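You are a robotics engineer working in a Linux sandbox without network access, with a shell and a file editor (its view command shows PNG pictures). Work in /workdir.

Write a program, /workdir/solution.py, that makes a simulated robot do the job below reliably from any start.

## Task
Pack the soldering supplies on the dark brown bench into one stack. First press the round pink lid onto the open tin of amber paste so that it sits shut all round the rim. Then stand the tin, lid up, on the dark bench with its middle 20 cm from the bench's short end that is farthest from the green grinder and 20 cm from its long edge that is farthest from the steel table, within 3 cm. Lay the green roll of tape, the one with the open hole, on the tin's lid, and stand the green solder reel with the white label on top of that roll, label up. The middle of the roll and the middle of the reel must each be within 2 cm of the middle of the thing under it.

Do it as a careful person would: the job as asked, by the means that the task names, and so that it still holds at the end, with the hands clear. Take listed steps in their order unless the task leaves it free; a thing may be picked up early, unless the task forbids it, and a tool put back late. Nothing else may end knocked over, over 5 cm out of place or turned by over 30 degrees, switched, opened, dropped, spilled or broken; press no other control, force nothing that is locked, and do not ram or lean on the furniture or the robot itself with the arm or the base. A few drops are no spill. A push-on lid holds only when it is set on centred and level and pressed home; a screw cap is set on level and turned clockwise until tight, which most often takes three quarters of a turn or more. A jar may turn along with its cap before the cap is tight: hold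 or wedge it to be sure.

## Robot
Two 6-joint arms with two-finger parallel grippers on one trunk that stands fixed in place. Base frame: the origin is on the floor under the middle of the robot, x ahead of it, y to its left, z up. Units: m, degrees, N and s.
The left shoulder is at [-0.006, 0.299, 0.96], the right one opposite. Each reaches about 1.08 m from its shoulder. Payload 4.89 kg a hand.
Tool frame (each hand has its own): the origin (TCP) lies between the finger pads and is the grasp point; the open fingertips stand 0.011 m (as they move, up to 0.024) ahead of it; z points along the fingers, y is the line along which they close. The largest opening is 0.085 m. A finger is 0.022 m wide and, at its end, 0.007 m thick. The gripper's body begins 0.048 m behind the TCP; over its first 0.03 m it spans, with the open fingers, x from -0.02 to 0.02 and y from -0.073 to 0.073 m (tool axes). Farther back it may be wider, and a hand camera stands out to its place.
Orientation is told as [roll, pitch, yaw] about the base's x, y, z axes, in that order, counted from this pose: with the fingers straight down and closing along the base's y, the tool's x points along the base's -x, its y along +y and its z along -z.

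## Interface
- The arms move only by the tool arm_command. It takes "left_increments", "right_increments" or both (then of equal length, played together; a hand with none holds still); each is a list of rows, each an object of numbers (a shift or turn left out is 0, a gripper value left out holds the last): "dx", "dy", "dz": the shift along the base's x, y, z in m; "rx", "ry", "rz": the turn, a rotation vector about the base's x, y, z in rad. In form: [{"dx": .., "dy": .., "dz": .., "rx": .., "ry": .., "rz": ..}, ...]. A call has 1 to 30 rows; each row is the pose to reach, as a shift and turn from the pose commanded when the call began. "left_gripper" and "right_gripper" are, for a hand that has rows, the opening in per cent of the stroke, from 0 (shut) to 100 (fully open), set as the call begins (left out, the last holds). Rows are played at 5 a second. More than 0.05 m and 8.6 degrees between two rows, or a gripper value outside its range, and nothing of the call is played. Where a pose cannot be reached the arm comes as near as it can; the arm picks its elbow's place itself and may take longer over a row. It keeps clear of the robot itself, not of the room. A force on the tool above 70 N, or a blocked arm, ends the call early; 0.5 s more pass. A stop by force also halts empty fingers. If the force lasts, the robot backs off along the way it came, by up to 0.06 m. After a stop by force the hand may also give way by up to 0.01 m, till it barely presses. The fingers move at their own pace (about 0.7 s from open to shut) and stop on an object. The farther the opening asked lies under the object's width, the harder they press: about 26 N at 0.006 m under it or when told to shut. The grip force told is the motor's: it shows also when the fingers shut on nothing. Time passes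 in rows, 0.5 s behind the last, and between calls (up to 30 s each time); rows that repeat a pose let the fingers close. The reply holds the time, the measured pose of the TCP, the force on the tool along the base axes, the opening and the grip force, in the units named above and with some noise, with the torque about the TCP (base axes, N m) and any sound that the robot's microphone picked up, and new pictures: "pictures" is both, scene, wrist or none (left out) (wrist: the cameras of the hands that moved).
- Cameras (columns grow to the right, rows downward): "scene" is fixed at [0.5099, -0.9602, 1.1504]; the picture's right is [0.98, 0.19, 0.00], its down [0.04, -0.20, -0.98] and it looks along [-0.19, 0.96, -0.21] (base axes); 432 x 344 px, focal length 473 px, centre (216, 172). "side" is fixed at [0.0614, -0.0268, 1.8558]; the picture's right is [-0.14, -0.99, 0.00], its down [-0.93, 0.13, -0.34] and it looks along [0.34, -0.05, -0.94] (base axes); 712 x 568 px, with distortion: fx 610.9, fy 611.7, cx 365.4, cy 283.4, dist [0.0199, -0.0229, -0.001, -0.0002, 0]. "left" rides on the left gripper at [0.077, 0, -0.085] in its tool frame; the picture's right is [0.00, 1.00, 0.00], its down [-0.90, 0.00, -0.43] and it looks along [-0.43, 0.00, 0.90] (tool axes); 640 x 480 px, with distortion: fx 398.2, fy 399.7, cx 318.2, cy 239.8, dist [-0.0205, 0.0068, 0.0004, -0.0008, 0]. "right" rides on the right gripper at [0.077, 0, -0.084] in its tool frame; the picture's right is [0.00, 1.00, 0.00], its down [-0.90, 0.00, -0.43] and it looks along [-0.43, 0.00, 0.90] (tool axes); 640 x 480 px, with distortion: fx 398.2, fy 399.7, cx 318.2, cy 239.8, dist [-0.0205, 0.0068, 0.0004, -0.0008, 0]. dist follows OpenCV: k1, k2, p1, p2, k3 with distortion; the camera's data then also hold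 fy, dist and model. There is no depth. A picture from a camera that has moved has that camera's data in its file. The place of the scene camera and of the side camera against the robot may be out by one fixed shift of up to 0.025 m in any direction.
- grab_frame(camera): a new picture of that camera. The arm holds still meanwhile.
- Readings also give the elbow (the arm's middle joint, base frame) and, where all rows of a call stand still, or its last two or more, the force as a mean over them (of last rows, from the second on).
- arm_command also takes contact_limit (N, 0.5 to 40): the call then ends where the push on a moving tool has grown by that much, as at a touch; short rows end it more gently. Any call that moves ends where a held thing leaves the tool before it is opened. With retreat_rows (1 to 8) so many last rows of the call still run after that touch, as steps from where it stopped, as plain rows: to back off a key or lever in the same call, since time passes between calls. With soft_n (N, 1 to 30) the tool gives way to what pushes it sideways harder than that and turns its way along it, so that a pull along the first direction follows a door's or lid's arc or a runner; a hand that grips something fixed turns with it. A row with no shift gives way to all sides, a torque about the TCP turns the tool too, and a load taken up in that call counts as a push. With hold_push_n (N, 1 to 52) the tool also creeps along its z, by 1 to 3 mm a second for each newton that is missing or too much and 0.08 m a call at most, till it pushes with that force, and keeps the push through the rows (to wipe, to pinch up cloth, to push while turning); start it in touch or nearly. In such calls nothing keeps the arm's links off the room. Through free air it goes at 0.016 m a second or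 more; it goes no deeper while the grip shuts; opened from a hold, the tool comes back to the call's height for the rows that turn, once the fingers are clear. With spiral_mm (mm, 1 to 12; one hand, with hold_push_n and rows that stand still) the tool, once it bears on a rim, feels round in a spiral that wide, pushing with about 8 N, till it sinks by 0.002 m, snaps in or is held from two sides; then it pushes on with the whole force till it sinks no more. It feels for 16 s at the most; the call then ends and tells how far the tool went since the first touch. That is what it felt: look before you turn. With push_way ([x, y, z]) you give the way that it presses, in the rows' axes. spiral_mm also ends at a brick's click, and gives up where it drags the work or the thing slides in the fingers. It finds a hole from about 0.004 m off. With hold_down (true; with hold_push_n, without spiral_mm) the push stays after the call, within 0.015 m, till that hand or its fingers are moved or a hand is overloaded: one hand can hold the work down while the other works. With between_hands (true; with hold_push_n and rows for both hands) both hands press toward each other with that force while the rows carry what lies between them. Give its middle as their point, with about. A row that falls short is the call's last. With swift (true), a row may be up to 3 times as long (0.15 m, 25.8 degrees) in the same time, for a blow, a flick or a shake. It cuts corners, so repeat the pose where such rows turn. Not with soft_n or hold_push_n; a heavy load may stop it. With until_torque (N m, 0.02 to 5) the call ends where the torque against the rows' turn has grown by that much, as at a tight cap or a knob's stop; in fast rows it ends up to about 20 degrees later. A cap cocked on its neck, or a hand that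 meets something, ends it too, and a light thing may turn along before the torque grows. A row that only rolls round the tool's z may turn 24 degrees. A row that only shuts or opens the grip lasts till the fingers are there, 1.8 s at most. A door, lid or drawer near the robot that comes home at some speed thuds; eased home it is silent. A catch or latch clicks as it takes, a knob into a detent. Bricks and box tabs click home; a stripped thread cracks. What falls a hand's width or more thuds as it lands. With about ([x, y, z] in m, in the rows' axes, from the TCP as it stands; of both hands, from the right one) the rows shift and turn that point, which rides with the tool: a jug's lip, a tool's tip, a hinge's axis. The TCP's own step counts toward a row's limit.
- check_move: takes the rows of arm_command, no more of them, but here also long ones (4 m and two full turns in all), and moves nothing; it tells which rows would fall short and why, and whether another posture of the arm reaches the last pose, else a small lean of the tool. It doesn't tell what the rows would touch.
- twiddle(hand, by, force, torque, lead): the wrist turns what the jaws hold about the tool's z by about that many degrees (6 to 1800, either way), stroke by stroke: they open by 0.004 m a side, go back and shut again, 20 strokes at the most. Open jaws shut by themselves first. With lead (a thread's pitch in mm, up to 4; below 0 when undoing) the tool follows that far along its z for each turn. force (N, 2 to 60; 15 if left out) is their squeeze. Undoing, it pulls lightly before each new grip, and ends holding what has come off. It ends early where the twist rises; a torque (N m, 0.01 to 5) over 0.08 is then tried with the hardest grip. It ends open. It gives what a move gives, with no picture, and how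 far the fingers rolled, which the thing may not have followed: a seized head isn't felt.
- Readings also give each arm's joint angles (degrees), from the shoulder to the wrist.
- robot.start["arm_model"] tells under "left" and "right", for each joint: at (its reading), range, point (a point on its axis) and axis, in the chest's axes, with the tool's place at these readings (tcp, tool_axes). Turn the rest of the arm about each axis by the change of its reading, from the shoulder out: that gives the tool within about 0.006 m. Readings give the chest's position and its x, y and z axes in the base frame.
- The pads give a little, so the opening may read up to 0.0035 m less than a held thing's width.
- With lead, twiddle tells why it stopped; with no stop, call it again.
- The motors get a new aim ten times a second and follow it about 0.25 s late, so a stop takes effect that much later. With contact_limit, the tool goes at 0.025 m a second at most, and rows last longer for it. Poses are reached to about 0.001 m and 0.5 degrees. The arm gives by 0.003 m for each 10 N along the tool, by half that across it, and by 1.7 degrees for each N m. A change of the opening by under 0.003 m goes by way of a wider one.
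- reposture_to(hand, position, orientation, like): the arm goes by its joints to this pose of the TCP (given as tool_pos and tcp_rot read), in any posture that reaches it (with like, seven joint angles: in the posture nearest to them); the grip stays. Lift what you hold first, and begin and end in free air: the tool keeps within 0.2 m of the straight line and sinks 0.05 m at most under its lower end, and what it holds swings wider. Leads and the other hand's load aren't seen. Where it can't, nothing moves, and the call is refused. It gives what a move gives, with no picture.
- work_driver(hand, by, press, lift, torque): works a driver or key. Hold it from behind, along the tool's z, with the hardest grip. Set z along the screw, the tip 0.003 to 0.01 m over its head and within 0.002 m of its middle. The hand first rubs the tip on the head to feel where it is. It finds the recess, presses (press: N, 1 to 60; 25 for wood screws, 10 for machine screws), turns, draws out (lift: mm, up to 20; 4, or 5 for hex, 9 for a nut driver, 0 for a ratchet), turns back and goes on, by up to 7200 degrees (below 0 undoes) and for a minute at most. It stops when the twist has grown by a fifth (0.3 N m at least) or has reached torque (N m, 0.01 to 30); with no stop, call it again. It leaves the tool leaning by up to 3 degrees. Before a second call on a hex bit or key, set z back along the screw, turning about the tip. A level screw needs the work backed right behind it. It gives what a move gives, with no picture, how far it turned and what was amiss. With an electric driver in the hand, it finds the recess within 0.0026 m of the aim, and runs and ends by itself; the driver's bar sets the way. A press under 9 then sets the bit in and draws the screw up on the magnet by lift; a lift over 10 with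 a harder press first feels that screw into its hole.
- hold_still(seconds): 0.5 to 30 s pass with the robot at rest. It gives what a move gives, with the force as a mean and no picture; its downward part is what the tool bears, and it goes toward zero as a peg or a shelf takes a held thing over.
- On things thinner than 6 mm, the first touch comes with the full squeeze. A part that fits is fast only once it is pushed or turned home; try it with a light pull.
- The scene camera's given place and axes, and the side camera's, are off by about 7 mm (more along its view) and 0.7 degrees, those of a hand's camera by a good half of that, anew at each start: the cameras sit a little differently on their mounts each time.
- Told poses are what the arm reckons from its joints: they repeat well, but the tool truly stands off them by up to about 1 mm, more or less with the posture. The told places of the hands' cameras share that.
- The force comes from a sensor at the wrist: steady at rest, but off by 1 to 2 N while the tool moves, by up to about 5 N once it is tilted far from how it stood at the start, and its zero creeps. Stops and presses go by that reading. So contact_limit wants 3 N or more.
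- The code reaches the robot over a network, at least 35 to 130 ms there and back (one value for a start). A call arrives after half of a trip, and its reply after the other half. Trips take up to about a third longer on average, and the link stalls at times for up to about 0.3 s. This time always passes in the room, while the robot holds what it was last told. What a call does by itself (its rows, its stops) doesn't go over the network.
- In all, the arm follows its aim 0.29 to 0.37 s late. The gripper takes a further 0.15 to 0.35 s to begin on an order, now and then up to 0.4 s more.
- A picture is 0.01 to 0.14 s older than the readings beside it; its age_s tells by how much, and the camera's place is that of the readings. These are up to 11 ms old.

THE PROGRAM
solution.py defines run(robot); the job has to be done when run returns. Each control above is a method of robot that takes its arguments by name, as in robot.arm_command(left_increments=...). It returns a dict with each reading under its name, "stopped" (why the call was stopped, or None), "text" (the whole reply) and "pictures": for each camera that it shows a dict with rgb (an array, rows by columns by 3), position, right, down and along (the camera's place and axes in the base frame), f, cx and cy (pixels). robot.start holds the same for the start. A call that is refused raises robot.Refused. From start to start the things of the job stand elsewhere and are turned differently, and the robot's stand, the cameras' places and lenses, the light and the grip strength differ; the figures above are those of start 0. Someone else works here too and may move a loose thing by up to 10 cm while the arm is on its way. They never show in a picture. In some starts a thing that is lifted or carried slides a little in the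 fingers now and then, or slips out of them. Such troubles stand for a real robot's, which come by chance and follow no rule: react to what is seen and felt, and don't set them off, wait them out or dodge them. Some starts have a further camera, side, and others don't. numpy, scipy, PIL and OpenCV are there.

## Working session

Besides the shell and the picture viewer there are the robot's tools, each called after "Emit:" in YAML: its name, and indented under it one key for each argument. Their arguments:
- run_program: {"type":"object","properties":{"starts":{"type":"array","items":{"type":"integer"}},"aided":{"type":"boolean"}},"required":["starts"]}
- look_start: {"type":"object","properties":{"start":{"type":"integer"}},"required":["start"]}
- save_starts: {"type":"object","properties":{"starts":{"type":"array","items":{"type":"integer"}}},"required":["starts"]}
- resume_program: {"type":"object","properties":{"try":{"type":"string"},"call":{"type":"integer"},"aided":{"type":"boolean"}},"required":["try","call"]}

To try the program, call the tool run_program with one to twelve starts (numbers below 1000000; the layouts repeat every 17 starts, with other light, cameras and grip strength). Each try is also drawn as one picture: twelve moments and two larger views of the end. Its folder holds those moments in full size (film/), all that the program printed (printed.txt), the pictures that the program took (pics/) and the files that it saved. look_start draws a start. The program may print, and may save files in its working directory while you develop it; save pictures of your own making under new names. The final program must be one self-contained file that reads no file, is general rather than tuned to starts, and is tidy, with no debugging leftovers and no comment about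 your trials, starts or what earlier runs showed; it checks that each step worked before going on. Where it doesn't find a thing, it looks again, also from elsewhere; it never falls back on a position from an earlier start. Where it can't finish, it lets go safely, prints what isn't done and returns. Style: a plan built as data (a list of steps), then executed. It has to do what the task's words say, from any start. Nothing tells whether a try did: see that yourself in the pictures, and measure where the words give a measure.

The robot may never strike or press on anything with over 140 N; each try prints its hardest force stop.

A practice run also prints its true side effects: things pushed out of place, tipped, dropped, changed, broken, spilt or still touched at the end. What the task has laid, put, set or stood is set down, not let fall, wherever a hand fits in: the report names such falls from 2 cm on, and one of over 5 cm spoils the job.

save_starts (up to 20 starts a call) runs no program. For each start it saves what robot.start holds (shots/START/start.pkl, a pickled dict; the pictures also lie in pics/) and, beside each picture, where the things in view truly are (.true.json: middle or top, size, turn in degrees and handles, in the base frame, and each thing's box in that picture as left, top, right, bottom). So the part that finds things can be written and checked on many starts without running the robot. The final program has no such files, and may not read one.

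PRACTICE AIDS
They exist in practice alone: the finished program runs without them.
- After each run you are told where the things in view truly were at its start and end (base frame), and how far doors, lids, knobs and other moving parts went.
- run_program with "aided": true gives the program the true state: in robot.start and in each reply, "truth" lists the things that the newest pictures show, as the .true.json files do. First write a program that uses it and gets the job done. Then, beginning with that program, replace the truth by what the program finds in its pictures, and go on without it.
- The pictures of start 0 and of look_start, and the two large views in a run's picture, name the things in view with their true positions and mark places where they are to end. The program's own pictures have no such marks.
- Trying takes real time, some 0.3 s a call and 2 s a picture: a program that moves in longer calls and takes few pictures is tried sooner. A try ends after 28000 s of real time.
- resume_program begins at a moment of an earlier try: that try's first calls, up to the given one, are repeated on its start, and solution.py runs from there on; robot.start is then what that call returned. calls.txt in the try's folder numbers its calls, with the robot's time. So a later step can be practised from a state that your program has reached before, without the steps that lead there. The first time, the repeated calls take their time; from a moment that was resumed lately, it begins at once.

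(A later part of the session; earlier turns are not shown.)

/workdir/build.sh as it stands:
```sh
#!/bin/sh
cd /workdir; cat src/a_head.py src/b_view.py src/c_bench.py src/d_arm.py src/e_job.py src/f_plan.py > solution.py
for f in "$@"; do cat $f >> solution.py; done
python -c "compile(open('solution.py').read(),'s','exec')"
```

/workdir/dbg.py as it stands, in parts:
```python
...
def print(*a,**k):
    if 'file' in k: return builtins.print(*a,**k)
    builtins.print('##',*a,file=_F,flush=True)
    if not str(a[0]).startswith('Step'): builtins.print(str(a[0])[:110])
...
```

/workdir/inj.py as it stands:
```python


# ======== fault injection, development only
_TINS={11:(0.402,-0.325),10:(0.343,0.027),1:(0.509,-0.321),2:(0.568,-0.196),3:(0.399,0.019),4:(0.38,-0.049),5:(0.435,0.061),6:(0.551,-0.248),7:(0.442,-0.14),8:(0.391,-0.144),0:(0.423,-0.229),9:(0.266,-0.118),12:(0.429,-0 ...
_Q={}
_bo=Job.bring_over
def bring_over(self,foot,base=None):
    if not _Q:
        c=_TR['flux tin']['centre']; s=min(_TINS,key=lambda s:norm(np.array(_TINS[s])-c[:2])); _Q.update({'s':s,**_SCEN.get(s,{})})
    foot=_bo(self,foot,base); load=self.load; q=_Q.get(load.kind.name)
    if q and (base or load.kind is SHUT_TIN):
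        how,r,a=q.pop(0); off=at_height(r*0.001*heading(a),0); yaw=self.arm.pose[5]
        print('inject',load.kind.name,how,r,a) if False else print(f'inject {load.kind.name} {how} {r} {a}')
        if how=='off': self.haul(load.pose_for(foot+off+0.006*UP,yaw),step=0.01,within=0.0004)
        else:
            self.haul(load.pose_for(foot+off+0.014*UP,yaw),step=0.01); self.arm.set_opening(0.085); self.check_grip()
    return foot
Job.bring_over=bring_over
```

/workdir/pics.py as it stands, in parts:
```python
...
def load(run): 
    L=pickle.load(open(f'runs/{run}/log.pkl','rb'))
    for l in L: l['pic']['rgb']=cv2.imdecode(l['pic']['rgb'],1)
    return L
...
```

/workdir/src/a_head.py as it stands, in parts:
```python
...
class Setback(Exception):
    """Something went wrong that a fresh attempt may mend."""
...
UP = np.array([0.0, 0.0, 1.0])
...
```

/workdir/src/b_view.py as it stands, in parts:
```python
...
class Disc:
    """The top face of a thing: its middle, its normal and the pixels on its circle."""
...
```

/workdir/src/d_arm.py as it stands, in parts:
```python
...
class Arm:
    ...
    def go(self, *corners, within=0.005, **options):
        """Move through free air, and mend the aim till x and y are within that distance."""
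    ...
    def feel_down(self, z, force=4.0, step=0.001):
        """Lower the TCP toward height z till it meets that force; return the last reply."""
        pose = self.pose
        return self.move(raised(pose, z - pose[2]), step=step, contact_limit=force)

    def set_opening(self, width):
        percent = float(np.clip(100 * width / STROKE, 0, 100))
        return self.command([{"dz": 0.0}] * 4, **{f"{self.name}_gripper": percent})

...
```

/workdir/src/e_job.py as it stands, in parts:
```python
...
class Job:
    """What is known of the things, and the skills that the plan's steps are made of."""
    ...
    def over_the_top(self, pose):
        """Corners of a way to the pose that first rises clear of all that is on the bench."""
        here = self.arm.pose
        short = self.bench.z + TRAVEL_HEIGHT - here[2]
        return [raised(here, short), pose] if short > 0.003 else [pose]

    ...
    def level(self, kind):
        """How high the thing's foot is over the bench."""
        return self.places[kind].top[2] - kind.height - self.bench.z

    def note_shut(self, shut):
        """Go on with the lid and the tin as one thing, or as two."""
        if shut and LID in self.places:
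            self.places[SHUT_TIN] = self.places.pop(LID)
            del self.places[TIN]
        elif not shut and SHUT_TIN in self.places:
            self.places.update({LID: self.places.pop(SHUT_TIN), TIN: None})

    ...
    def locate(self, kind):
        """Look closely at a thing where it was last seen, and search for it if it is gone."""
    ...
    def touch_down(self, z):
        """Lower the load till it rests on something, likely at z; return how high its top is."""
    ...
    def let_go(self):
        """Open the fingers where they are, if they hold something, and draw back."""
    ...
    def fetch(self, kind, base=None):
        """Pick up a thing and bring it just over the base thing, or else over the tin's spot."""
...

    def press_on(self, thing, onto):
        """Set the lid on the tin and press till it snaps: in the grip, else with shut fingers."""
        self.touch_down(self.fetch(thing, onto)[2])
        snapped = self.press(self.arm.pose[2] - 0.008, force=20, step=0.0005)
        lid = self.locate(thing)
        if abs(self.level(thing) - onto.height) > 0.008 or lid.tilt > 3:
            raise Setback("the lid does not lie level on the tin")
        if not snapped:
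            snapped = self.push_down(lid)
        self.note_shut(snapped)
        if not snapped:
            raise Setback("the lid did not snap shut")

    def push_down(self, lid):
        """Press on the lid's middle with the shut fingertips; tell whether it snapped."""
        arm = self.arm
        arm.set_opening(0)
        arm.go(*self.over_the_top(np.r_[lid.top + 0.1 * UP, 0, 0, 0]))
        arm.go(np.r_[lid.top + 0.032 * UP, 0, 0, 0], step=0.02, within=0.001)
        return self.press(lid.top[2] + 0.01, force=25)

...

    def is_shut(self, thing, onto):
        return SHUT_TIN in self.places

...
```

```bash
cd /workdir && python - <<'E'
import pickle
for r in ['026_start2','026_start4','026_start6']:
    L=pickle.load(open(f'runs/{r}/log.pkl','rb'))
    print(r)
    last=None
    for i,e in enumerate(L):
        t=e['truth'].get('flux tin lid'); u=e['truth'].get('flux tin')
        s=(str({k:v for k,v in t.items() if k not in('box','name','boxes')}) if t else None, (u['centre'],u.get('tilt'),u['foot_top_z']) if u else None)
        if s!=last and i>14: print(i,s)
        last=s
E
```

```text
026_start2
15 ("{'centre': [0.537, -0.128, 0.882], 'size': [0.08, 0.08, 0.004], 'yaw': -155.0, 'tilt': 0, 'foot_top_z': [0.88, 0.884]}", ([0.568, -0.196, 0.85], 0, [0.84, 0.86]))
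16 ("{'centre': [0.568, -0.196, 0.872], 'size': [0.08, 0.08, 0.004], 'yaw': -155.0, 'tilt': 0, 'foot_top_z': [0.87, 0.874]}", ([0.568, -0.196, 0.85], 0, [0.84, 0.86]))
17 ("{'centre': [0.583, -0.197, 0.862], 'size': [0.08, 0.08, 0.004], 'yaw': -155.0, 'tilt': 0, 'foot_top_z': [0.86, 0.864]}", ([0.568, -0.196, 0.85], 0, [0.84, 0.86]))
20 ("{'centre': [0.617, -0.255, 0.922], 'size': [0.08, 0.08, 0.004], 'yaw': 160.0, 'tilt': 0, 'foot_top_z': [0.92, 0.924]}", ([0.568, -0.196, 0.85], 0, [0.84, 0.86]))
21 ("{'centre': [0.567, -0.195, 0.871], 'size': [0.08, 0.08, 0.004], 'yaw': 160.0, 'tilt': 1, 'foot_top_z': [0.869, 0.874]}", ([0.568, -0.196, 0.85], 0, [0.84, 0.86]))
22 ("{'centre': [0.568, -0.195, 0.863], 'size': [0.08, 0.08, 0.004], 'yaw': 159.0, 'tilt': 0, 'foot_top_z': [0.861, 0.865]}", ([0.567, -0.195, 0.85], 0, [0.84, 0.86]))
27 ("{'centre': [0.524, -0.164, 0.903], 'size': [0.08, 0.08, 0.004], 'yaw': 149.0, 'tilt': 0, 'foot_top_z': [0.901, 0.906]}", ([0.524, -0.164, 0.89], 0, [0.88, 0.9]))
28 ("{'centre': [0.448, -0.151, 0.873], 'size': [0.08, 0.08, 0.004], 'yaw': 149.0, 'tilt': 0, 'foot_top_z': [0.87, 0.875]}", ([0.448, -0.151, 0.859], 0, [0.849, 0.869]))
29 ("{'centre': [0.449, -0.151, 0.863], 'size': [0.08, 0.08, 0.004], 'yaw': 149.0, 'tilt': 0, 'foot_top_z': [0.861, 0.865]}", ([0.448, -0.151, 0.85], 0, [0.84, 0.86]))
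026_start4
15 ("{'centre': [0.36, 0.025, 0.881], 'size': [0.08, 0.08, 0.004], 'yaw': -165.0, 'tilt': 1, 'foot_top_z': [0.879, 0.884]}", ([0.38, -0.049, 0.85], 0, [0.84, 0.86]))
16 ("{'centre': [0.38, -0.049, 0.871], 'size': [0.08, 0.08, 0.004], 'yaw': -165.0, 'tilt': 1, 'foot_top_z': [0.869, 0.874]}", ([0.38, -0.049, 0.85], 0, [0.84, 0.86]))
17 ("{'centre': [0.38, -0.044, 0.862], 'size': [0.08, 0.08, 0.004], 'yaw': -165.0, 'tilt': 0, 'foot_top_z': [0.86, 0.864]}", ([0.38, -0.049, 0.85], 0, [0.84, 0.86]))
18 ("{'centre': [0.38, -0.044, 0.862], 'size': [0.08, 0.08, 0.004], 'yaw': -165.0, 'tilt': 0, 'foot_top_z': [0.86, 0.864]}", ([0.381, -0.049, 0.85], 0, [0.84, 0.86]))
21 ("{'centre': [0.378, -0.044, 0.862], 'size': [0.08, 0.08, 0.004], 'yaw': -164.0, 'tilt': 0, 'foot_top_z': [0.86, 0.864]}", ([0.38, -0.049, 0.85], 0, [0.84, 0.86]))
24 ("{'centre': [0.382, -0.041, 0.862], 'size': [0.08, 0.08, 0.004], 'yaw': -165.0, 'tilt': 0, 'foot_top_z': [0.86, 0.864]}", ([0.382, -0.047, 0.85], 0, [0.84, 0.86]))
27 ("{'centre': [0.394, 0.033, 0.881], 'size': [0.08, 0.08, 0.004], 'yaw': -161.0, 'tilt': 7, 'foot_top_z': [0.874, 0.889]}", ([0.382, -0.047, 0.85], 0, [0.84, 0.86]))
28 ("{'centre': [0.381, -0.048, 0.871], 'size': [0.08, 0.08, 0.004], 'yaw': -161.0, 'tilt': 1, 'foot_top_z': [0.869, 0.874]}", ([0.382, -0.047, 0.85], 0, [0.84, 0.86]))
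29 ("{'centre': [0.382, -0.047, 0.862], 'size': [0.08, 0.08, 0.004], 'yaw': -161.0, 'tilt': 0, 'foot_top_z': [0.86, 0.864]}", ([0.382, -0.047, 0.85], 0, [0.84, 0.86]))
34 ("{'centre': [0.392, -0.072, 0.903], 'size': [0.08, 0.08, 0.004], 'yaw': -66.0, 'tilt': 1, 'foot_top_z': [0.901, 0.906]}", ([0.392, -0.072, 0.891], 1, [0.881, 0.902]))
35 ("{'centre': [0.399, -0.148, 0.87], 'size': [0.08, 0.08, 0.004], 'yaw': -66.0, 'tilt': 0, 'foot_top_z': [0.867, 0.872]}", ([0.399, -0.148, 0.858], 0, [0.847, 0.868]))
36 ("{'centre': [0.399, -0.148, 0.862], 'size': [0.08, 0.08, 0.004], 'yaw': -65.0, 'tilt': 0, 'foot_top_z': [0.86, 0.864]}", ([0.399, -0.148, 0.85], 0, [0.84, 0.86]))
026_start6
15 ("{'centre': [0.518, -0.178, 0.882], 'size': [0.08, 0.08, 0.004], 'yaw': -155.0, 'tilt': 0, 'foot_top_z': [0.88, 0.884]}", ([0.551, -0.248, 0.85], 0, [0.84, 0.86]))
16 ("{'centre': [0.552, -0.248, 0.872], 'size': [0.08, 0.08, 0.004], 'yaw': -155.0, 'tilt': 0, 'foot_top_z': [0.87, 0.874]}", ([0.551, -0.248, 0.85], 0, [0.84, 0.86]))
17 ("{'centre': [0.56, -0.24, 0.862], 'size': [0.08, 0.08, 0.004], 'yaw': -155.0, 'tilt': 0, 'foot_top_z': [0.86, 0.864]}", ([0.551, -0.248, 0.85], 0, [0.84, 0.86]))
18 ("{'centre': [0.561, -0.24, 0.862], 'size': [0.08, 0.08, 0.004], 'yaw': -155.0, 'tilt': 0, 'foot_top_z': [0.86, 0.864]}", ([0.551, -0.248, 0.85], 0, [0.84, 0.86]))
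21 ("{'centre': [0.551, -0.171, 0.882], 'size': [0.08, 0.08, 0.004], 'yaw': -110.0, 'tilt': 1, 'foot_top_z': [0.879, 0.886]}", ([0.551, -0.248, 0.85], 0, [0.84, 0.86]))
22 ("{'centre': [0.551, -0.248, 0.87], 'size': [0.08, 0.08, 0.004], 'yaw': -110.0, 'tilt': 1, 'foot_top_z': [0.867, 0.872]}", ([0.551, -0.248, 0.85], 0, [0.84, 0.86]))
23 ("{'centre': [0.554, -0.248, 0.862], 'size': [0.08, 0.08, 0.004], 'yaw': -110.0, 'tilt': 0, 'foot_top_z': [0.86, 0.864]}", ([0.554, -0.248, 0.85], 0, [0.84, 0.86]))
28 ("{'centre': [0.524, -0.221, 0.903], 'size': [0.08, 0.08, 0.004], 'yaw': -124.0, 'tilt': 0, 'foot_top_z': [0.901, 0.905]}", ([0.524, -0.221, 0.891], 0, [0.881, 0.901]))
29 ("{'centre': [0.451, -0.201, 0.872], 'size': [0.08, 0.08, 0.004], 'yaw': -125.0, 'tilt': 0, 'foot_top_z': [0.87, 0.874]}", ([0.451, -0.201, 0.86], 0, [0.849, 0.87]))
30 ("{'centre': [0.451, -0.201, 0.862], 'size': [0.08, 0.08, 0.004], 'yaw': -125.0, 'tilt': 0, 'foot_top_z': [0.86, 0.864]}", ([0.451, -0.201, 0.85], 0, [0.84, 0.86]))
```

```bash
cd /workdir && for f in runs/*/trace.txt; do grep -H -A3 "contact_limit': 2[05]" $f | grep "contact_limit': 2[05]\|snap" | sed -E 's/.*runs.([0-9]+_start[0-9]+).trace.txt.(.*)/\1 \2/' | sed -E 's/\[0\.[0-9]+, -?0\.[0-9]+, (0\.[0-9]+),[^]]*\]/\1/' | cut -c1-190; done | tail -90
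```

```text
014_start1     t 88.0 17 {'contact_limit': 20} 0.8735 F [-3.5, -1.0, 18.3] w 0.0797 30.0  ['heard: snap']
014_start3     t 74.2 17 {'contact_limit': 20} 0.8728 F [-1.9, -1.8, 12.1] w 0.0792 19.8  
014_start3     t 76.5 4 {'right_gripper': 100.0} 0.8729 F [0.0, 0.0, 0.4] w 0.085 0.2  ['heard: snap']
014_start3     t 92.9 22 {'contact_limit': 25} 0.8878 F [-0.2, 0.5, 2.3] w 0.0 14.9 stopped in row 21 (right hand): the force on the tool change 
014_start6     t 265.9 17 {'contact_limit': 20} 0.8718 F [0.2, 0.5, 12.9] w 0.0787 16.4  
014_start6     t 286.3 23 {'contact_limit': 25} 0.8872 F [-5.1, -1.0, 24.6] w 0.0 14.5  ['heard: snap']
014_start7     t 81.0 17 {'contact_limit': 20} 0.8721 F [-2.5, -1.2, 17.2] w 0.0783 35.3  
014_start7     t 99.4 21 {'contact_limit': 25} 0.887 F [-0.1, -0.6, 3.0] w 0.0 25.8 stopped in row 18 (right hand): the force on the tool change 
014_start7     t 248.0 17 {'contact_limit': 20} 0.8714 F [0.8, -2.2, 15.0] w 0.0789 34.3  ['heard: snap']
015_start24     t 81.4 17 {'contact_limit': 20} 0.8741 F [-4.1, -1.9, 18.0] w 0.0784 26.0  ['heard: snap']
015_start25     t 78.2 17 {'contact_limit': 20} 0.8739 F [-3.5, -2.5, 19.6] w 0.0796 43.0  ['heard: snap']
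015_start27     t 75.7 17 {'contact_limit': 20} 0.8741 F [-2.5, -3.7, 17.7] w 0.0795 30.8  ['heard: snap']
015_start28     t 78.7 17 {'contact_limit': 20} 0.8743 F [-2.1, -2.1, 17.8] w 0.0792 31.5  ['heard: snap']
015_start29     t 81.9 17 {'contact_limit': 20} 0.8741 F [-2.5, -1.3, 16.2] w 0.0795 40.1  ['heard: snap']
015_start30     t 86.5 17 {'contact_limit': 20} 0.8735 F [-0.1, -1.2, 16.1] w 0.0796 20.6  ['heard: snap']
015_start32     t 79.5 17 {'contact_limit': 20} 0.8734 F [-3.0, -2.5, 16.9] w 0.0795 27.5  ['heard: snap']
015_start33     t 80.2 17 {'contact_limit': 20} 0.8741 F [0.1, 0.4, 1.3] w 0.0795 34.8 stopped in row 17 (right hand): the force on the tool change ['heard: snap']
016_start17     t 78.0 17 {'contact_limit': 20} 0.8717 F [-1.0, -0.7, 10.7] w 0.0795 20.1  ['heard: snap']
016_start18     t 109.2 17 {'contact_limit': 20} 0.8735 F [-4.1, -0.6, 18.0] w 0.0793 31.6  ['heard: snap']
016_start19     t 83.5 17 {'contact_limit': 20} 0.8708 F [-1.4, -0.9, 9.9] w 0.0788 12.4  
016_start19     t 105.8 23 {'contact_limit': 25} 0.8868 F [-4.6, -1.8, 23.9] w 0.0 11.3  ['heard: snap']
016_start20     t 74.7 17 {'contact_limit': 20} 0.8735 F [-3.0, -2.5, 17.2] w 0.0795 32.0  ['heard: snap']
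016_start21     t 76.1 17 {'contact_limit': 20} 0.8731 F [-0.7, 0.5, 12.1] w 0.0788 19.3  
016_start21     t 95.8 22 {'contact_limit': 25} 0.8883 F [0.5, 0.4, 2.3] w 0.0 16.8 stopped in row 22 (right hand): the force on the tool change ['heard: snap']
016_start22     t 74.7 17 {'contact_limit': 20} 0.8737 F [-2.2, -2.6, 16.7] w 0.0791 28.3  ['heard: snap']
016_start23     t 84.3 17 {'contact_limit': 20} 0.8735 F [-0.4, -1.8, 17.6] w 0.0796 32.9  ['heard: snap']
016_start26     t 73.8 17 {'contact_limit': 20} 0.8732 F [-3.0, -2.0, 16.6] w 0.0796 24.0  ['heard: snap']
016_start31     t 80.4 17 {'contact_limit': 20} 0.8724 F [-2.9, -1.4, 16.2] w 0.0796 25.9  ['heard: snap']
016_start32     t 73.7 17 {'contact_limit': 20} 0.873 F [-3.3, -2.4, 16.6] w 0.0795 27.7  ['heard: snap']
017_start1     t 83.5 17 {'contact_limit': 20} 0.8739 F [-0.9, -1.1, 17.8] w 0.0797 29.6  ['heard: snap']
017_start12     t 152.6 17 {'contact_limit': 20} 0.8737 F [-2.9, -1.1, 15.8] w 0.0791 30.5  ['heard: snap']
017_start6     t 178.4 17 {'contact_limit': 20} 0.872 F [-2.1, -0.3, 13.4] w 0.079 18.4  ['heard: snap']
017_start7     t 86.3 17 {'contact_limit': 20} 0.8728 F [-2.0, -0.1, 16.1] w 0.0783 33.5  
017_start7     t 221.5 17 {'contact_limit': 20} 0.8717 F [-2.7, -1.1, 17.9] w 0.0792 35.5  ['heard: snap']
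019_start1     t 84.3 17 {'contact_limit': 20} 0.8737 F [-3.7, -0.2, 18.0] w 0.0797 29.7  ['heard: snap']
019_start2     t 93.1 17 {'contact_limit': 20} 0.8728 F [0.0, -0.3, 15.5] w 0.0796 21.8  ['heard: snap']
019_start3     t 80.7 17 {'contact_limit': 20} 0.8719 F [-2.0, -1.7, 12.0] w 0.0796 19.7  
019_start3     t 102.3 22 {'contact_limit': 25} 0.888 F [0.1, 0.2, 3.0] w 0.0 15.3 stopped in row 22 (right hand): the force on the tool change ['heard: snap']
019_start4     t 84.8 17 {'contact_limit': 20} 0.8732 F [-2.6, -2.9, 18.6] w 0.0796 39.4  ['heard: snap']
019_start6     t 87.6 17 {'contact_limit': 20} 0.8732 F [-2.7, -3.1, 15.4] w 0.0797 19.6  ['heard: snap']
019_start7     t 87.5 17 {'contact_limit': 20} 0.873 F [-3.1, -1.1, 19.1] w 0.0792 35.4  ['heard: snap']
020_start0     t 81.6 17 {'contact_limit': 20} 0.8735 F [-1.3, 0.1, 15.9] w 0.0794 25.0  ['heard: snap']
020_start12     t 83.2 17 {'contact_limit': 20} 0.8733 F [-3.1, -1.5, 15.8] w 0.0794 31.0  ['heard: snap']
020_start14     t 85.1 17 {'contact_limit': 20} 0.8737 F [0.1, 0.0, 11.5] w 0.0792 17.1  
020_start14     t 108.0 23 {'contact_limit': 25} 0.8879 F [0.2, 0.0, 2.9] w 0.0 10.9 stopped in row 23 (right hand): the force on the tool change ['heard: snap']
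020_start3     t 78.1 17 {'contact_limit': 20} 0.8728 F [0.4, 1.4, 12.1] w 0.0796 19.9  
020_start3     t 99.8 22 {'contact_limit': 25} 0.8883 F [-0.3, -0.1, 3.1] w 0.0 14.9 stopped in row 22 (right hand): the force on the tool change ['heard: snap']
020_start4     t 82.5 17 {'contact_limit': 20} 0.873 F [-2.6, -3.0, 18.6] w 0.0796 39.6  ['heard: snap']
020_start5     t 87.6 17 {'contact_limit': 20} 0.8737 F [-2.7, -2.4, 17.1] w 0.0791 27.3  ['heard: snap']
020_start8     t 82.9 17 {'contact_limit': 20} 0.8736 F [0.6, 0.5, 2.0] w 0.0796 31.6 stopped in row 17 (right hand): the force on the tool change ['heard: snap']
020_start9     t 77.9 17 {'contact_limit': 20} 0.874 F [0.0, -0.7, 2.5] w 0.0796 34.3 stopped in row 17 (right hand): the force on the tool change ['heard: snap']
023_start130     t 83.1 17 {'contact_limit': 20} 0.8732 F [-3.5, -0.5, 18.6] w 0.0797 32.6  ['heard: snap']
024_start10     t 122.0 17 {'contact_limit': 20} 0.8745 F [-2.7, -0.2, 17.5] w 0.0796 32.5  ['heard: snap']
024_start130     t 93.7 17 {'contact_limit': 20} 0.8734 F [-0.2, 0.2, 1.3] w 0.0797 31.1 stopped in row 17 (right hand): the force on the tool change 
024_start130     t 113.0 23 {'contact_limit': 25} 0.8874 F [0.8, 0.2, 2.1] w 0.0 22.7 stopped in row 22 (right hand): the force on the tool change 
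024_start130     t 156.8 17 {'contact_limit': 20} 0.8721 F [-1.3, 0.4, 13.5] w 0.0788 31.6  
024_start130     t 159.2 4 {'right_gripper': 100.0} 0.8723 F [-0.8, -1.0, -1.0] w 0.0853 0.2  ['heard: snap']
024_start130     t 174.4 23 {'contact_limit': 25} 0.8875 F [0.4, 0.1, 2.7] w 0.0 23.1 stopped in row 21 (right hand): the force on the tool change 
024_start14     t 122.2 17 {'contact_limit': 20} 0.8728 F [0.4, -0.3, 11.5] w 0.0788 15.9  
024_start14     t 144.4 22 {'contact_limit': 25} 0.8872 F [-5.0, -2.4, 23.5] w 0.0 11.0  ['heard: snap']
024_start23     t 91.9 17 {'contact_limit': 20} 0.8733 F [0.2, 0.5, 2.0] w 0.0796 32.3 stopped in row 17 (right hand): the force on the tool change 
024_start23     t 112.6 23 {'contact_limit': 25} 0.8875 F [0.2, 0.0, 3.0] w 0.0 31.0 stopped in row 21 (right hand): the force on the tool change 
024_start23     t 159.0 17 {'contact_limit': 20} 0.8699 F [-2.7, -0.6, 14.6] w 0.0788 25.0  ['heard: snap']
025_start1     t 86.2 17 {'contact_limit': 20} 0.8737 F [-3.6, -0.5, 17.8] w 0.0797 29.9  ['heard: snap']
025_start130     t 88.2 17 {'contact_limit': 20} 0.8734 F [0.6, -0.4, 1.8] w 0.0797 32.4 stopped in row 17 (right hand): the force on the tool change 
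025_start130     t 107.2 22 {'contact_limit': 25} 0.8872 F [0.1, 0.1, 2.5] w 0.0 23.2 stopped in row 21 (right hand): the force on the tool change 
025_start130     t 155.1 17 {'contact_limit': 20} 0.8724 F [-4.9, -0.6, 19.2] w 0.0792 32.4  ['heard: snap']
025_start14     t 88.9 17 {'contact_limit': 20} 0.8726 F [0.2, -0.1, 11.8] w 0.0796 17.0  
025_start14     t 111.5 22 {'contact_limit': 25} 0.8874 F [-3.9, -2.5, 21.8] w 0.0 10.9  ['heard: snap']
025_start2     t 135.1 17 {'contact_limit': 20} 0.8708 F [-3.9, -1.2, 12.7] w 0.0796 19.9  ['heard: snap']
025_start4     t 93.6 17 {'contact_limit': 20} 0.873 F [-1.1, -0.2, 17.2] w 0.0796 39.4  
025_start4     t 114.8 22 {'contact_limit': 25} 0.8873 F [0.4, 0.4, 2.5] w 0.0 29.8 stopped in row 22 (right hand): the force on the tool change 
025_start4     t 241.7 17 {'contact_limit': 20} 0.8737 F [-2.4, 0.0, 17.5] w 0.0792 39.0  ['heard: snap']
025_start6     t 86.1 17 {'contact_limit': 20} 0.873 F [-2.5, -2.7, 15.0] w 0.0797 20.4  ['heard: snap']
026_start1     t 91.2 17 {'contact_limit': 20} 0.8727 F [-3.3, -1.0, 19.0] w 0.0797 30.2  
026_start1     t 112.2 22 {'contact_limit': 25} 0.8878 F [0.4, -0.1, 2.6] w 0.0 19.6 stopped in row 22 (right hand): the force on the tool change 
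026_start1     t 162.7 17 {'contact_limit': 20} 0.8722 F [-2.8, -0.5, 15.9] w 0.0792 29.9  ['heard: snap']
026_start130     t 92.8 17 {'contact_limit': 20} 0.8732 F [-3.7, -0.7, 19.3] w 0.0797 32.4  
026_start130     t 114.1 23 {'contact_limit': 25} 0.8873 F [1.1, 0.2, 1.9] w 0.0 22.7 stopped in row 23 (right hand): the force on the tool change 
026_start130     t 163.4 17 {'contact_limit': 20} 0.871 F [-3.0, -0.4, 15.4] w 0.0792 31.9  ['heard: snap']
026_start14     t 94.6 17 {'contact_limit': 20} 0.8733 F [-2.2, -1.4, 12.4] w 0.0796 16.4  
026_start14     t 97.0 4 {'right_gripper': 100.0} 0.8735 F [0.3, -0.1, 0.0] w 0.0853 0.1  ['heard: snap']
026_start2     t 133.1 17 {'contact_limit': 20} 0.869 F [-0.6, -0.3, 12.3] w 0.0788 17.3  
026_start2     t 135.5 4 {'right_gripper': 100.0} 0.8693 F [-0.3, 0.1, 0.2] w 0.0853 0.1  ['heard: snap']
026_start4     t 90.1 17 {'contact_limit': 20} 0.8731 F [0.7, -0.1, 1.6] w 0.0796 39.3 stopped in row 17 (right hand): the force on the tool change 
026_start4     t 111.0 22 {'contact_limit': 25} 0.8872 F [0.7, 0.3, 2.9] w 0.0 30.0 stopped in row 22 (right hand): the force on the tool change 
026_start4     t 215.5 17 {'contact_limit': 20} 0.872 F [-1.5, -2.3, 18.5] w 0.0788 39.3  ['heard: snap']
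026_start6     t 94.1 17 {'contact_limit': 20} 0.873 F [-1.1, 0.4, 19.7] w 0.0797 20.1  
026_start6     t 116.6 22 {'contact_limit': 25} 0.8875 F [-0.8, 0.1, 3.4] w 0.0 15.0 stopped in row 21 (right hand): the force on the tool change 
026_start6     t 162.3 17 {'contact_limit': 20} 0.8703 F [-3.3, -0.5, 13.9] w 0.0797 18.4  ['heard: snap']
```

```bash
cd /workdir && grep -n "" runs/026_start2/calls.txt | sed -n 95,125p | cut -c1-170
```

```text
95:95 109.8 s grab_frame
96:96 111.9 s arm_command
97:97 113.4 s arm_command
98:98 114.5 s check_move
99:99 114.9 s check_move
100:100 118.6 s arm_command
101:101 118.7 s grab_frame
102:102 120.5 s check_move
103:103 123.5 s arm_command
104:104 124.9 s arm_command
105:105 125.1 s grab_frame
106:106 126.2 s arm_command
107:107 128.9 s arm_command
108:108 133.1 s arm_command
109:109 135.5 s arm_command
110:110 137.1 s arm_command
111:111 138.4 s arm_command
112:112 138.6 s check_move
113:113 141.0 s arm_command
114:114 141.1 s grab_frame
115:115 142.5 s check_move
116:116 144.7 s arm_command
117:117 144.8 s grab_frame
118:118 145.7 s check_move
119:119 145.8 s check_move
120:120 145.9 s check_move
121:121 146.1 s check_move
122:122 146.2 s check_move
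123:123 148.4 s arm_command
124:124 148.5 s grab_frame
125:125 151.0 s arm_command
```

```bash
cd /workdir && cat > /tmp/tail.py <<'E'


def run(robot):
    job=Job(robot); job.arm,job.idle=job.idle,job.arm; job.bench.z=0.84
    def show(tag):
        r=robot.grab_frame(camera='right')
        print(tag,[(t['name'],t['centre'],t['tilt'],t['foot_top_z']) for t in r['truth'] if 'flux' in t['name']])
    show('before')
    print(job.push_down(Disc(np.array([0.5677,-0.1951,0.865]),UP)), job.arm.readings['right_force'])
    show('after')
E
./build.sh /tmp/tail.py
```

```text
(no output)
```

Emit:
resume_program:
  try: "026_start2"
  call: 114
  aided: true

```text
start 2: the program ran to its end; ended at 158 s after 9 calls; force stops 0; side effects: none; picture: runs/027_start2/film.png
truly, at the start (base frame, m): flux tin middle [0.568, -0.196, 0.85], turned -144.0 degrees; side bench top [0.45, -0.02, 0.84], turned 90.0 degrees; insulating tape middle [0.349, -0.071, 0.849], turned 166.0 degrees; flux tin lid middle [0.35, 0.037, 0.842], turned 90.0 degrees; solder reel middle [0.426, 0.092, 0.856], turned 90.0 degrees; power supply cord middle [0.637, 0.227, 0.852]; power supply plug middle [0.72, -0.15, 0.88], turned -180.0 degrees; tape measure middle [0.35, 0.217, 0.873], turned 90.0 degrees; soldering station cord middle [0.852, 0.378, 0.854]; soldering station plug middle [0.86, -0.15, 0.88], turned 180.0 degrees
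truly, at the end (base frame, m): flux tin middle [0.568, -0.195, 0.85], turned -144.0 degrees; side bench top [0.45, -0.02, 0.84], turned 90.0 degrees; insulating tape middle [0.349, -0.071, 0.849], turned 166.0 degrees; flux tin lid middle [0.568, -0.195, 0.863], turned 159.0 degrees; solder reel middle [0.426, 0.092, 0.856], turned 90.0 degrees; power supply plug middle [0.72, -0.15, 0.88], turned -180.0 degrees; soldering station plug middle [0.86, -0.15, 0.88], turned 180.0 degrees; power supply cord middle [0.637, 0.227, 0.852]
before [('flux tin', [0.567, -0.195, 0.85], 0, [0.84, 0.86]), ('flux tin lid', [0.568, -0.195, 0.863], 0, [0.861, 0.865])]
False [-0.3, -0.1, 0.0]
after [('flux tin', [0.568, -0.195, 0.85], 0, [0.84, 0.86]), ('flux tin lid', [0.568, -0.195, 0.863], 0, [0.861, 0.865])]
```

```bash
cd /workdir && grep -n "" runs/026_start14/trace.txt | awk '/stand the reel/{f=1} f' | cut -c1-200 | grep -v "route foot\|  pic" | sed -E 's/F \[[^]]*\] //' | head -170
```

```text
194:## Step: stand the reel on the tape
195:locate ['reel']
196:    cannot right [0.669, 0.162, 1.01, 0.0, 25.0, 0.0]
197:    cannot right [0.653, 0.189, 1.01, 0.0, 25.0, 60.0]
198:    cannot right [0.658, 0.162, 0.971, 0.0, 20.0, 0.0]
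199:    cannot right [0.648, 0.18, 0.971, 0.0, 20.0, 60.0]
200:    t 208.7 5 {} [0.6349, 0.1622, 0.9714, -0.4, 10.1, 0.1] w 0.0853 0.1  
202:   saw {'reel': ([637.1, 166.9, 874.2], 0, [-0.9, -0.1, 2.2])} bench 0.8398 1.3
203:locate ['tape']
204:    t 212.0 5 {} [0.6294, -0.0509, 1.0101, 0.4, 24.7, -0.1] w 0.0853 0.1  
206:   saw {'tape': ([598.0, -50.2, 883.1], 0, [0.0, -0.2, 0.1])} bench 0.8398 1.2
207:pick_up ['reel']
208:    t 215.3 4 {'right_gripper': 84.70588235294119} [0.6296, -0.0507, 1.0099, 0.2, 24.7, -0.1] w 0.0724 0.0  
209:    t 219.2 13 {} [0.6367, 0.167, 0.9687, -0.2, 0.0, -84.9] w 0.0724 0.0  
211:   saw {'reel': ([637.6, 167.9, 872.9], 0, [-0.4, 0.9, 0.9])} bench 0.8398 1.4
212:    t 222.2 1 {} [0.6383, 0.1673, 0.9565, 0.2, 0.2, -85.3] w 0.0724 0.1  
213:    t 225.3 12 {'contact_limit': 10} [0.6375, 0.1685, 0.8974, 0.2, 0.2, -84.8] w 0.0724 0.1  
214:straddle ['reel', 0.8669]
215:    t 227.3 6 {'contact_limit': 4.0} [0.6375, 0.1685, 0.8748, 0.2, 0.2, -84.8] w 0.0724 0.0  
216:    t 229.7 8 {'contact_limit': 4.0} [0.6375, 0.1687, 0.8672, 0.2, 0.2, -84.8] w 0.0724 0.1  
218:   follow reel None
219:## Setback: the reel is not between the fingers
220:    t 232.0 5 {} [0.6376, 0.1684, 0.8872, -0.2, 0.1, -84.8] w 0.0724 0.3  
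221:    t 233.4 3 {} [0.6375, 0.1676, 0.9671, -0.2, 0.1, -84.8] w 0.0724 0.1  
222:    t 235.4 4 {'right_gripper': 99.99999999999999} [0.6374, 0.1677, 0.9672, -0.2, 0.1, -84.8] w 0.0853 0.1  
223:    t 238.9 13 {} [0.6314, -0.0498, 1.0106, 0.3, 24.7, 0.0] w 0.0853 0.1  
225:   saw {'tape': ([598.4, -50.5, 883.6], 0, [0.4, -0.5, 0.6])} bench 0.8398 1.0
226:## Step: stand the reel on the tape
227:locate ['reel']
228:    cannot right [0.669, 0.168, 1.01, 0.0, 25.0, 0.0]
229:    cannot right [0.653, 0.195, 1.01, 0.0, 25.0, 60.0]
230:    cannot right [0.658, 0.168, 0.971, 0.0, 20.0, 0.0]
231:    cannot right [0.648, 0.186, 0.971, 0.0, 20.0, 60.0]
232:    t 242.7 5 {} [0.6346, 0.168, 0.9706, -0.2, 10.1, -0.2] w 0.0853 0.1  
234:   saw {'reel': ([627.4, 237.8, 873.7], 0, [-1.0, -1.2, 1.7])} bench 0.8398 1.2
235:locate ['tape']
236:    t 245.9 5 {} [0.6304, -0.051, 1.0112, 0.4, 25.0, 0.2] w 0.0853 0.1  
238:   saw {'tape': ([598.4, -50.1, 883.3], 0, [0.4, -0.1, 0.3])} bench 0.8398 1.1
239:pick_up ['reel']
240:    t 249.1 4 {'right_gripper': 84.70588235294119} [0.6306, -0.051, 1.0111, 0.2, 25.0, 0.2] w 0.0724 0.1  
241:    t 252.9 13 {} [0.6267, 0.238, 0.9675, 0.0, 0.3, -85.0] w 0.0724 0.1  
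243:   saw {'reel': ([628.2, 239.2, 872.3], 0, [-0.3, 0.2, 0.3])} bench 0.8398 1.3
244:    t 255.7 1 {} [0.6285, 0.2389, 0.9562, 0.1, -0.2, -85.0] w 0.0724 0.0  
245:    t 258.9 12 {'contact_limit': 10} [0.6283, 0.2392, 0.8967, 0.1, -0.1, -85.0] w 0.0724 0.1  
246:straddle ['reel', 0.8663]
247:    t 260.9 6 {'contact_limit': 4.0} [0.6283, 0.2389, 0.8741, 0.1, -0.1, -85.0] w 0.0724 0.1  
248:    t 263.3 8 {'contact_limit': 4.0} [0.6284, 0.2389, 0.8667, 0.1, -0.1, -85.0] w 0.0724 0.1  
250:   follow reel (120, 0.2, [0.3, -0.3, -1.1])
251:    t 265.5 4 {'right_gripper': 55.29411764705882} [0.6285, 0.239, 0.8669, -0.4, -0.2, -85.0] w 0.0552 16.7  
252:    t 267.1 4 {} [0.6288, 0.2396, 0.878, -0.4, -0.3, -85.0] w 0.0552 16.3  
253:   load [-0.0, 0.0, -4.5] [0.1, 0.2]
254:bring_over [[0.5984, -0.0501, 0.8833], 'tape']
256:    t 273.5 24 {} [0.684, 0.1469, 0.9072, 0.0, 0.4, 15.3] w 0.0464 0.1 stopped in row 19 (right hand): the held thing left the tool 
257:## Setback: the reel slipped out of the fingers
258:    t 275.3 5 {} [0.6843, 0.149, 0.9282, 0.0, 0.3, 13.9] w 0.0464 0.1  
259:    t 276.7 3 {} [0.6848, 0.1492, 1.0082, 0.1, 0.3, 13.9] w 0.0464 0.0  
260:    t 278.9 4 {'right_gripper': 99.99999999999999} [0.6847, 0.1493, 1.0074, 0.1, 0.3, 13.9] w 0.0853 0.1  
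261:    t 280.8 5 {} [0.6307, -0.0499, 1.0106, 0.2, 24.9, 0.1] w 0.0853 0.2  
263:   saw {'tape': ([598.4, -50.4, 883.4], 0, [0.4, -0.4, 0.4])} bench 0.8398 1.1
264:## Step: stand the reel on the tape
265:locate ['reel']
266:    cannot right [0.716, 0.147, 1.01, 0.0, 25.0, 0.0]
267:    cannot right [0.7, 0.174, 1.01, 0.0, 25.0, 60.0]
268:    cannot right [0.705, 0.147, 0.971, 0.0, 20.0, 0.0]
269:    cannot right [0.694, 0.165, 0.971, 0.0, 20.0, 60.0]
270:    t 284.8 5 {} [0.6813, 0.1459, 0.972, -0.4, 10.2, 0.1] w 0.0853 0.0  
272:   saw {'reel': ([705.2, 208.7, 872.9], 0, [-0.5, -1.1, 0.9])} bench 0.8398 1.5
273:locate ['tape']
274:    t 288.3 5 {} [0.6303, -0.0499, 1.0101, 0.2, 24.8, -0.2] w 0.0853 0.1  
276:   saw {'tape': ([598.3, -50.5, 883.2], 0, [0.3, -0.5, 0.2])} bench 0.8398 1.1
277:pick_up ['reel']
278:    t 291.5 4 {'right_gripper': 84.70588235294119} [0.6304, -0.05, 1.0102, 0.0, 24.9, -0.2] w 0.0724 0.1  
279:    cannot right [0.705, 0.209, 0.967, 0.0, 0.0, -20.0]
280:    cannot right [0.705, 0.209, 0.967, 0.0, 0.0, -15.0]
281:    cannot right [0.705, 0.209, 0.967, 0.0, 0.0, -25.0]
282:    cannot right [0.705, 0.209, 0.967, 0.0, 0.0, -10.0]
283:    cannot right [0.705, 0.209, 0.967, 0.0, 0.0, -30.0]
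284:    cannot right [0.705, 0.209, 0.967, 0.0, 0.0, -5.0]
285:    cannot right [0.705, 0.209, 0.967, 0.0, 0.0, -35.0]
286:    cannot right [0.705, 0.209, 0.967, 0.0, 0.0, 0.0]
287:    cannot right [0.705, 0.209, 0.967, 0.0, 0.0, -40.0]
288:    cannot right [0.705, 0.209, 0.967, 0.0, 0.0, 5.0]
289:    cannot right [0.705, 0.209, 0.967, 0.0, 0.0, -45.0]
290:    cannot right [0.705, 0.209, 0.967, 0.0, 0.0, 10.0]
291:    cannot right [0.705, 0.209, 0.967, 0.0, 0.0, -50.0]
292:    cannot right [0.705, 0.209, 0.967, 0.0, 0.0, 15.0]
293:    cannot right [0.705, 0.209, 0.967, 0.0, 0.0, -55.0]
294:    cannot right [0.705, 0.209, 0.967, 0.0, 0.0, 20.0]
295:    cannot right [0.705, 0.209, 0.967, 0.0, 0.0, -60.0]
296:    cannot right [0.705, 0.209, 0.967, 0.0, 0.0, 120.0]
297:    cannot right [0.705, 0.209, 0.967, 0.0, 0.0, 25.0]
298:    cannot right [0.705, 0.209, 0.967, 0.0, 0.0, -65.0]
299:    cannot right [0.705, 0.209, 0.967, 0.0, 0.0, 115.0]
300:    cannot right [0.705, 0.209, 0.967, 0.0, 0.0, 30.0]
301:    cannot right [0.705, 0.209, 0.967, 0.0, 0.0, -70.0]
302:    cannot right [0.705, 0.209, 0.967, 0.0, 0.0, 110.0]
303:## Setback: the right hand cannot get there
304:    t 296.4 4 {'right_gripper': 99.99999999999999} [0.6304, -0.05, 1.0102, 0.0, 24.9, -0.2] w 0.0853 0.2  
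305:    t 297.4 1 {} [0.6304, -0.05, 1.0102, 0.0, 24.9, -0.2] w 0.0853 0.1  
307:   saw {'tape': ([598.4, -50.6, 883.4], 0, [0.4, -0.6, 0.4])} bench 0.8398 1.0
308:## Step: stand the reel on the tape
309:    cannot right [0.705, 0.209, 0.855, 0.0, 0.0, -60.0]
310:change_arms []
311:    t 301.9 12 {} [0.4502, -0.4502, 1.2997, 0.2, -0.1, 0.3] w 0.0853 0.1  
312:calibrate ['reel']
313:locate ['reel']
314:    t 305.5 11 {} [0.7364, 0.209, 1.0099, -0.1, 25.2, 0.0] w 0.0853 0.0  
316:   saw {'reel': ([705.9, 208.6, 872.5], 0, [0.1, -1.2, 0.5])} bench 0.8398 1.0
317:    t 308.2 4 {} [0.7256, 0.2093, 1.0726, -0.2, -0.1, 0.1] w 0.0853 0.0  
319:    t 311.8 12 {} [0.6371, 0.1956, 1.0524, 0.2, -0.3, -79.9] w 0.0853 0.1  
321:    t 313.6 3 {} [0.7097, 0.1889, 0.973, -0.1, 0.2, -80.4] w 0.0853 0.0  
323:    t 317.2 12 {} [0.7466, 0.2089, 0.9849, 0.2, 20.1, 0.2] w 0.0853 0.0  
325:    t 321.2 14 {} [0.706, 0.2286, 0.9729, -0.1, -0.3, 90.0] w 0.0853 0.1  
327:    t 323.0 3 {} [0.6356, 0.2086, 1.0526, -0.1, 0.2, 89.9] w 0.0853 0.1  
329:   mount [74.7, 1.7, -84.7, 7.6, -3.1, 3.8] bench 0.8397684910120816
330:locate ['reel']
331:    t 327.0 14 {} [0.7377, 0.2092, 1.0105, 0.3, 25.0, 0.1] w 0.0853 0.1  
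333:   saw {'reel': ([706.1, 209.1, 872.3], 0, [0.4, -0.6, 0.3])} bench 0.8398 1.4
334:locate ['tape']
335:    t 330.8 7 {} [0.6304, -0.0499, 1.0095, 0.3, 25.1, 0.0] w 0.0853 0.1  
337:   saw {'tape': ([598.7, -50.3, 882.3], 0, [0.7, -0.3, -0.7])} bench 0.8398 1.0
338:pick_up ['reel']
339:    t 333.7 4 {'left_gripper': 84.70588235294119} [0.6303, -0.0499, 1.0096, 0.2, 25.1, 0.0] w 0.0724 0.1  
340:    t 336.4 7 {} [0.7063, 0.2096, 0.9664, -0.2, -0.1, -14.9] w 0.0724 0.1  
342:   saw {'reel': ([705.8, 210.2, 870.5], 0, [0.1, 0.5, -1.5])} bench 0.8398 1.1
343:    t 339.0 1 {} [0.7058, 0.2098, 0.9545, -0.1, -0.1, -14.9] w 0.0724 0.0  
344:    t 342.2 12 {'contact_limit': 10} [0.7057, 0.2096, 0.8948, -0.1, -0.1, -14.9] w 0.0724 0.1  
345:straddle ['reel', 0.8645]
346:    t 344.2 6 {'contact_limit': 4.0} [0.7058, 0.2095, 0.8724, -0.1, -0.1, -14.9] w 0.0724 0.1  
347:    t 346.6 8 {'contact_limit': 4.0} [0.7056, 0.2096, 0.8639, -0.1, -0.1, -14.9] w 0.0724 0.0  
349:   follow reel (120, 0.1, [0.0, -0.5, -0.9])
350:    t 349.5 4 {'left_gripper': 55.29411764705882} [0.7058, 0.2096, 0.864, 0.3, 0.1, -15.3] w 0.0548 16.3  
351:    t 351.1 4 {} [0.7057, 0.2099, 0.8758, 0.2, 0.1, -15.3] w 0.0548 16.6  
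352:   load [-0.2, 0.0, -5.7] [-0.1, -0.0]
353:bring_over [[0.5987, -0.0503, 0.8823], 'tape']
355:    t 357.3 15 {} [0.6481, 0.0086, 0.9211, 0.0, -0.1, 49.9] w 0.0548 16.1  
357:   follow reel (119, 0.6, [0.0, 0.1, -0.1])
358:   load [-0.3, 0.0, -5.6] [0.4, 0.4]
359:   saw {'tape': ([598.9, -50.1, 881.7], 0, [0.9, -0.1, -1.3])} bench 0.8398 0.7
361:    t 360.9 5 {} [0.6018, -0.047, 0.9205, 0.2, 0.3, 50.4] w 0.0548 16.7  
362:    t 361.9 1 {'contact_limit': 6} [0.6013, -0.0482, 0.9156, 0.2, 0.3, 49.8] w 0.0548 15.9  
364:   follow reel (120, 0.2, [-0.0, -0.0, -0.1])
365:   load [-0.2, 0.0, -5.5] [0.3, 0.4]
366:    t 363.1 1 {} [0.6011, -0.0472, 0.9147, 0.2, 0.3, 49.8] w 0.0548 16.0  
367:touch_down [0.8817]
368:    t 366.0 30 {'contact_limit': 4.0} [0.6012, -0.0469, 0.9068, 0.4, 0.3, 49.9] w 0.0548 16.4 stopped in row 12 (left hand): the force on the tool changed 
369:let_go []
370:    t 368.2 4 {'left_gripper': 83.29411764705881} [0.6013, -0.0468, 0.9068, 0.6, 0.7, 49.9] w 0.0716 0.1  
371:    t 369.8 4 {} [0.6018, -0.0467, 0.9265, 0.6, 0.7, 49.9] w 0.0716 0.0  
372:    t 371.2 3 {} [0.6031, -0.0471, 1.0066, 0.5, 0.7, 49.9] w 0.0716 0.0  
373:    t 373.2 4 {'left_gripper': 99.99999999999999} [0.6032, -0.0471, 1.0065, 0.6, 0.7, 49.9] w 0.0853 0.1  
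374:inspect_stack []
375:    t 375.7 8 {} [0.6304, -0.05, 1.0109, -0.2, 24.8, -0.1] w 0.0853 0.0  
377:   saw {'reel': ([601.2, -47.3, 913.8], 0, [0.3, 0.0, -1.2])} bench 0.8398 1.4
378:    t 380.7 14 {} [0.4496, 0.4498, 1.2996, -0.1, -0.1, 0.3] w 0.0853 0.0  
379:## The stack is done.
```

```bash
cd /workdir && python - <<'E'
s=open('src/e_job.py').read()
a=s.index('    def press_on(self, thing, onto):'); b=s.index('    def is_shut(self, thing, onto):')
s=s[:a]+'''    def press_on(self, thing, onto):
        """Set the lid on the tin, then press on its middle with shut fingers till it snaps."""
        self.touch_down(self.fetch(thing, onto)[2])
        self.let_go()
        lid, arm = self.locate(thing), self.arm
        if abs(self.level(thing) - onto.height) > 0.008 or lid.tilt > 3:
            raise Setback("the lid does not lie level on the tin")
        arm.set_opening(0)
        arm.go(*self.over_the_top(np.r_[lid.top + 0.1 * UP, 0, 0, 0]))
        arm.go(np.r_[lid.top + 0.032 * UP, 0, 0, 0], step=0.02, within=0.001)
        arm.heard_snap = False
        arm.feel_down(lid.top[2] + 0.008, force=25)
        self.let_go()
        self.note_shut(arm.heard_snap)
        if not arm.heard_snap:
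            raise Setback("the lid did not snap shut")

'''+s[b:]
open('src/e_job.py','w').write(s)
E
grep -n "push_down\|\.press(" dbg.py inj.py src/*; ./build.sh dbg.py; grep -n "contact_limit': 25" runs/*/trace.txt | wc -l
```

```text
20
```

```bash
cd /workdir && ./build.sh && awk 'length>100' solution.py | wc -l; python -m pyflakes solution.py 2>&1 | head; python - <<'E'
import re,ast
s=open('/workdir/solution.py').read(); t=ast.parse(s)
names=[n.name for n in ast.walk(t) if isinstance(n,(ast.FunctionDef,ast.ClassDef))]+[x.id for n in t.body if isinstance(n,ast.Assign) for x in n.targets if isinstance(x,ast.Name)]
print([n for n in names if len(re.findall(r'\b'+n+r'\b',s))<2])
E
grep -n -i "start [0-9]\|trial\|debug\|open(" solution.py; sed -n '/def lies_on/,/^class Step/p' solution.py; rm -rf old/src_v5; cp -r src old/src_v5; cp solution.py old/solution_v5_clean.py; md5sum solution.py
```

```text
0
python3.13: No module named pyflakes
[]
    def lies_on(self, thing, onto):
        upper, lower = self.places.get(thing), self.places.get(onto)
        return bool(upper and lower and norm(upper.xy - lower.xy) < 0.01 and upper.tilt < 5
                    and abs(upper.top[2] - thing.height - lower.top[2]) < 0.008)


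# ---------------------------------------------------------------- the plan

@dataclass(frozen=True)
class Step:
152f12dd74fe12d509eda47479860754  solution.py
```

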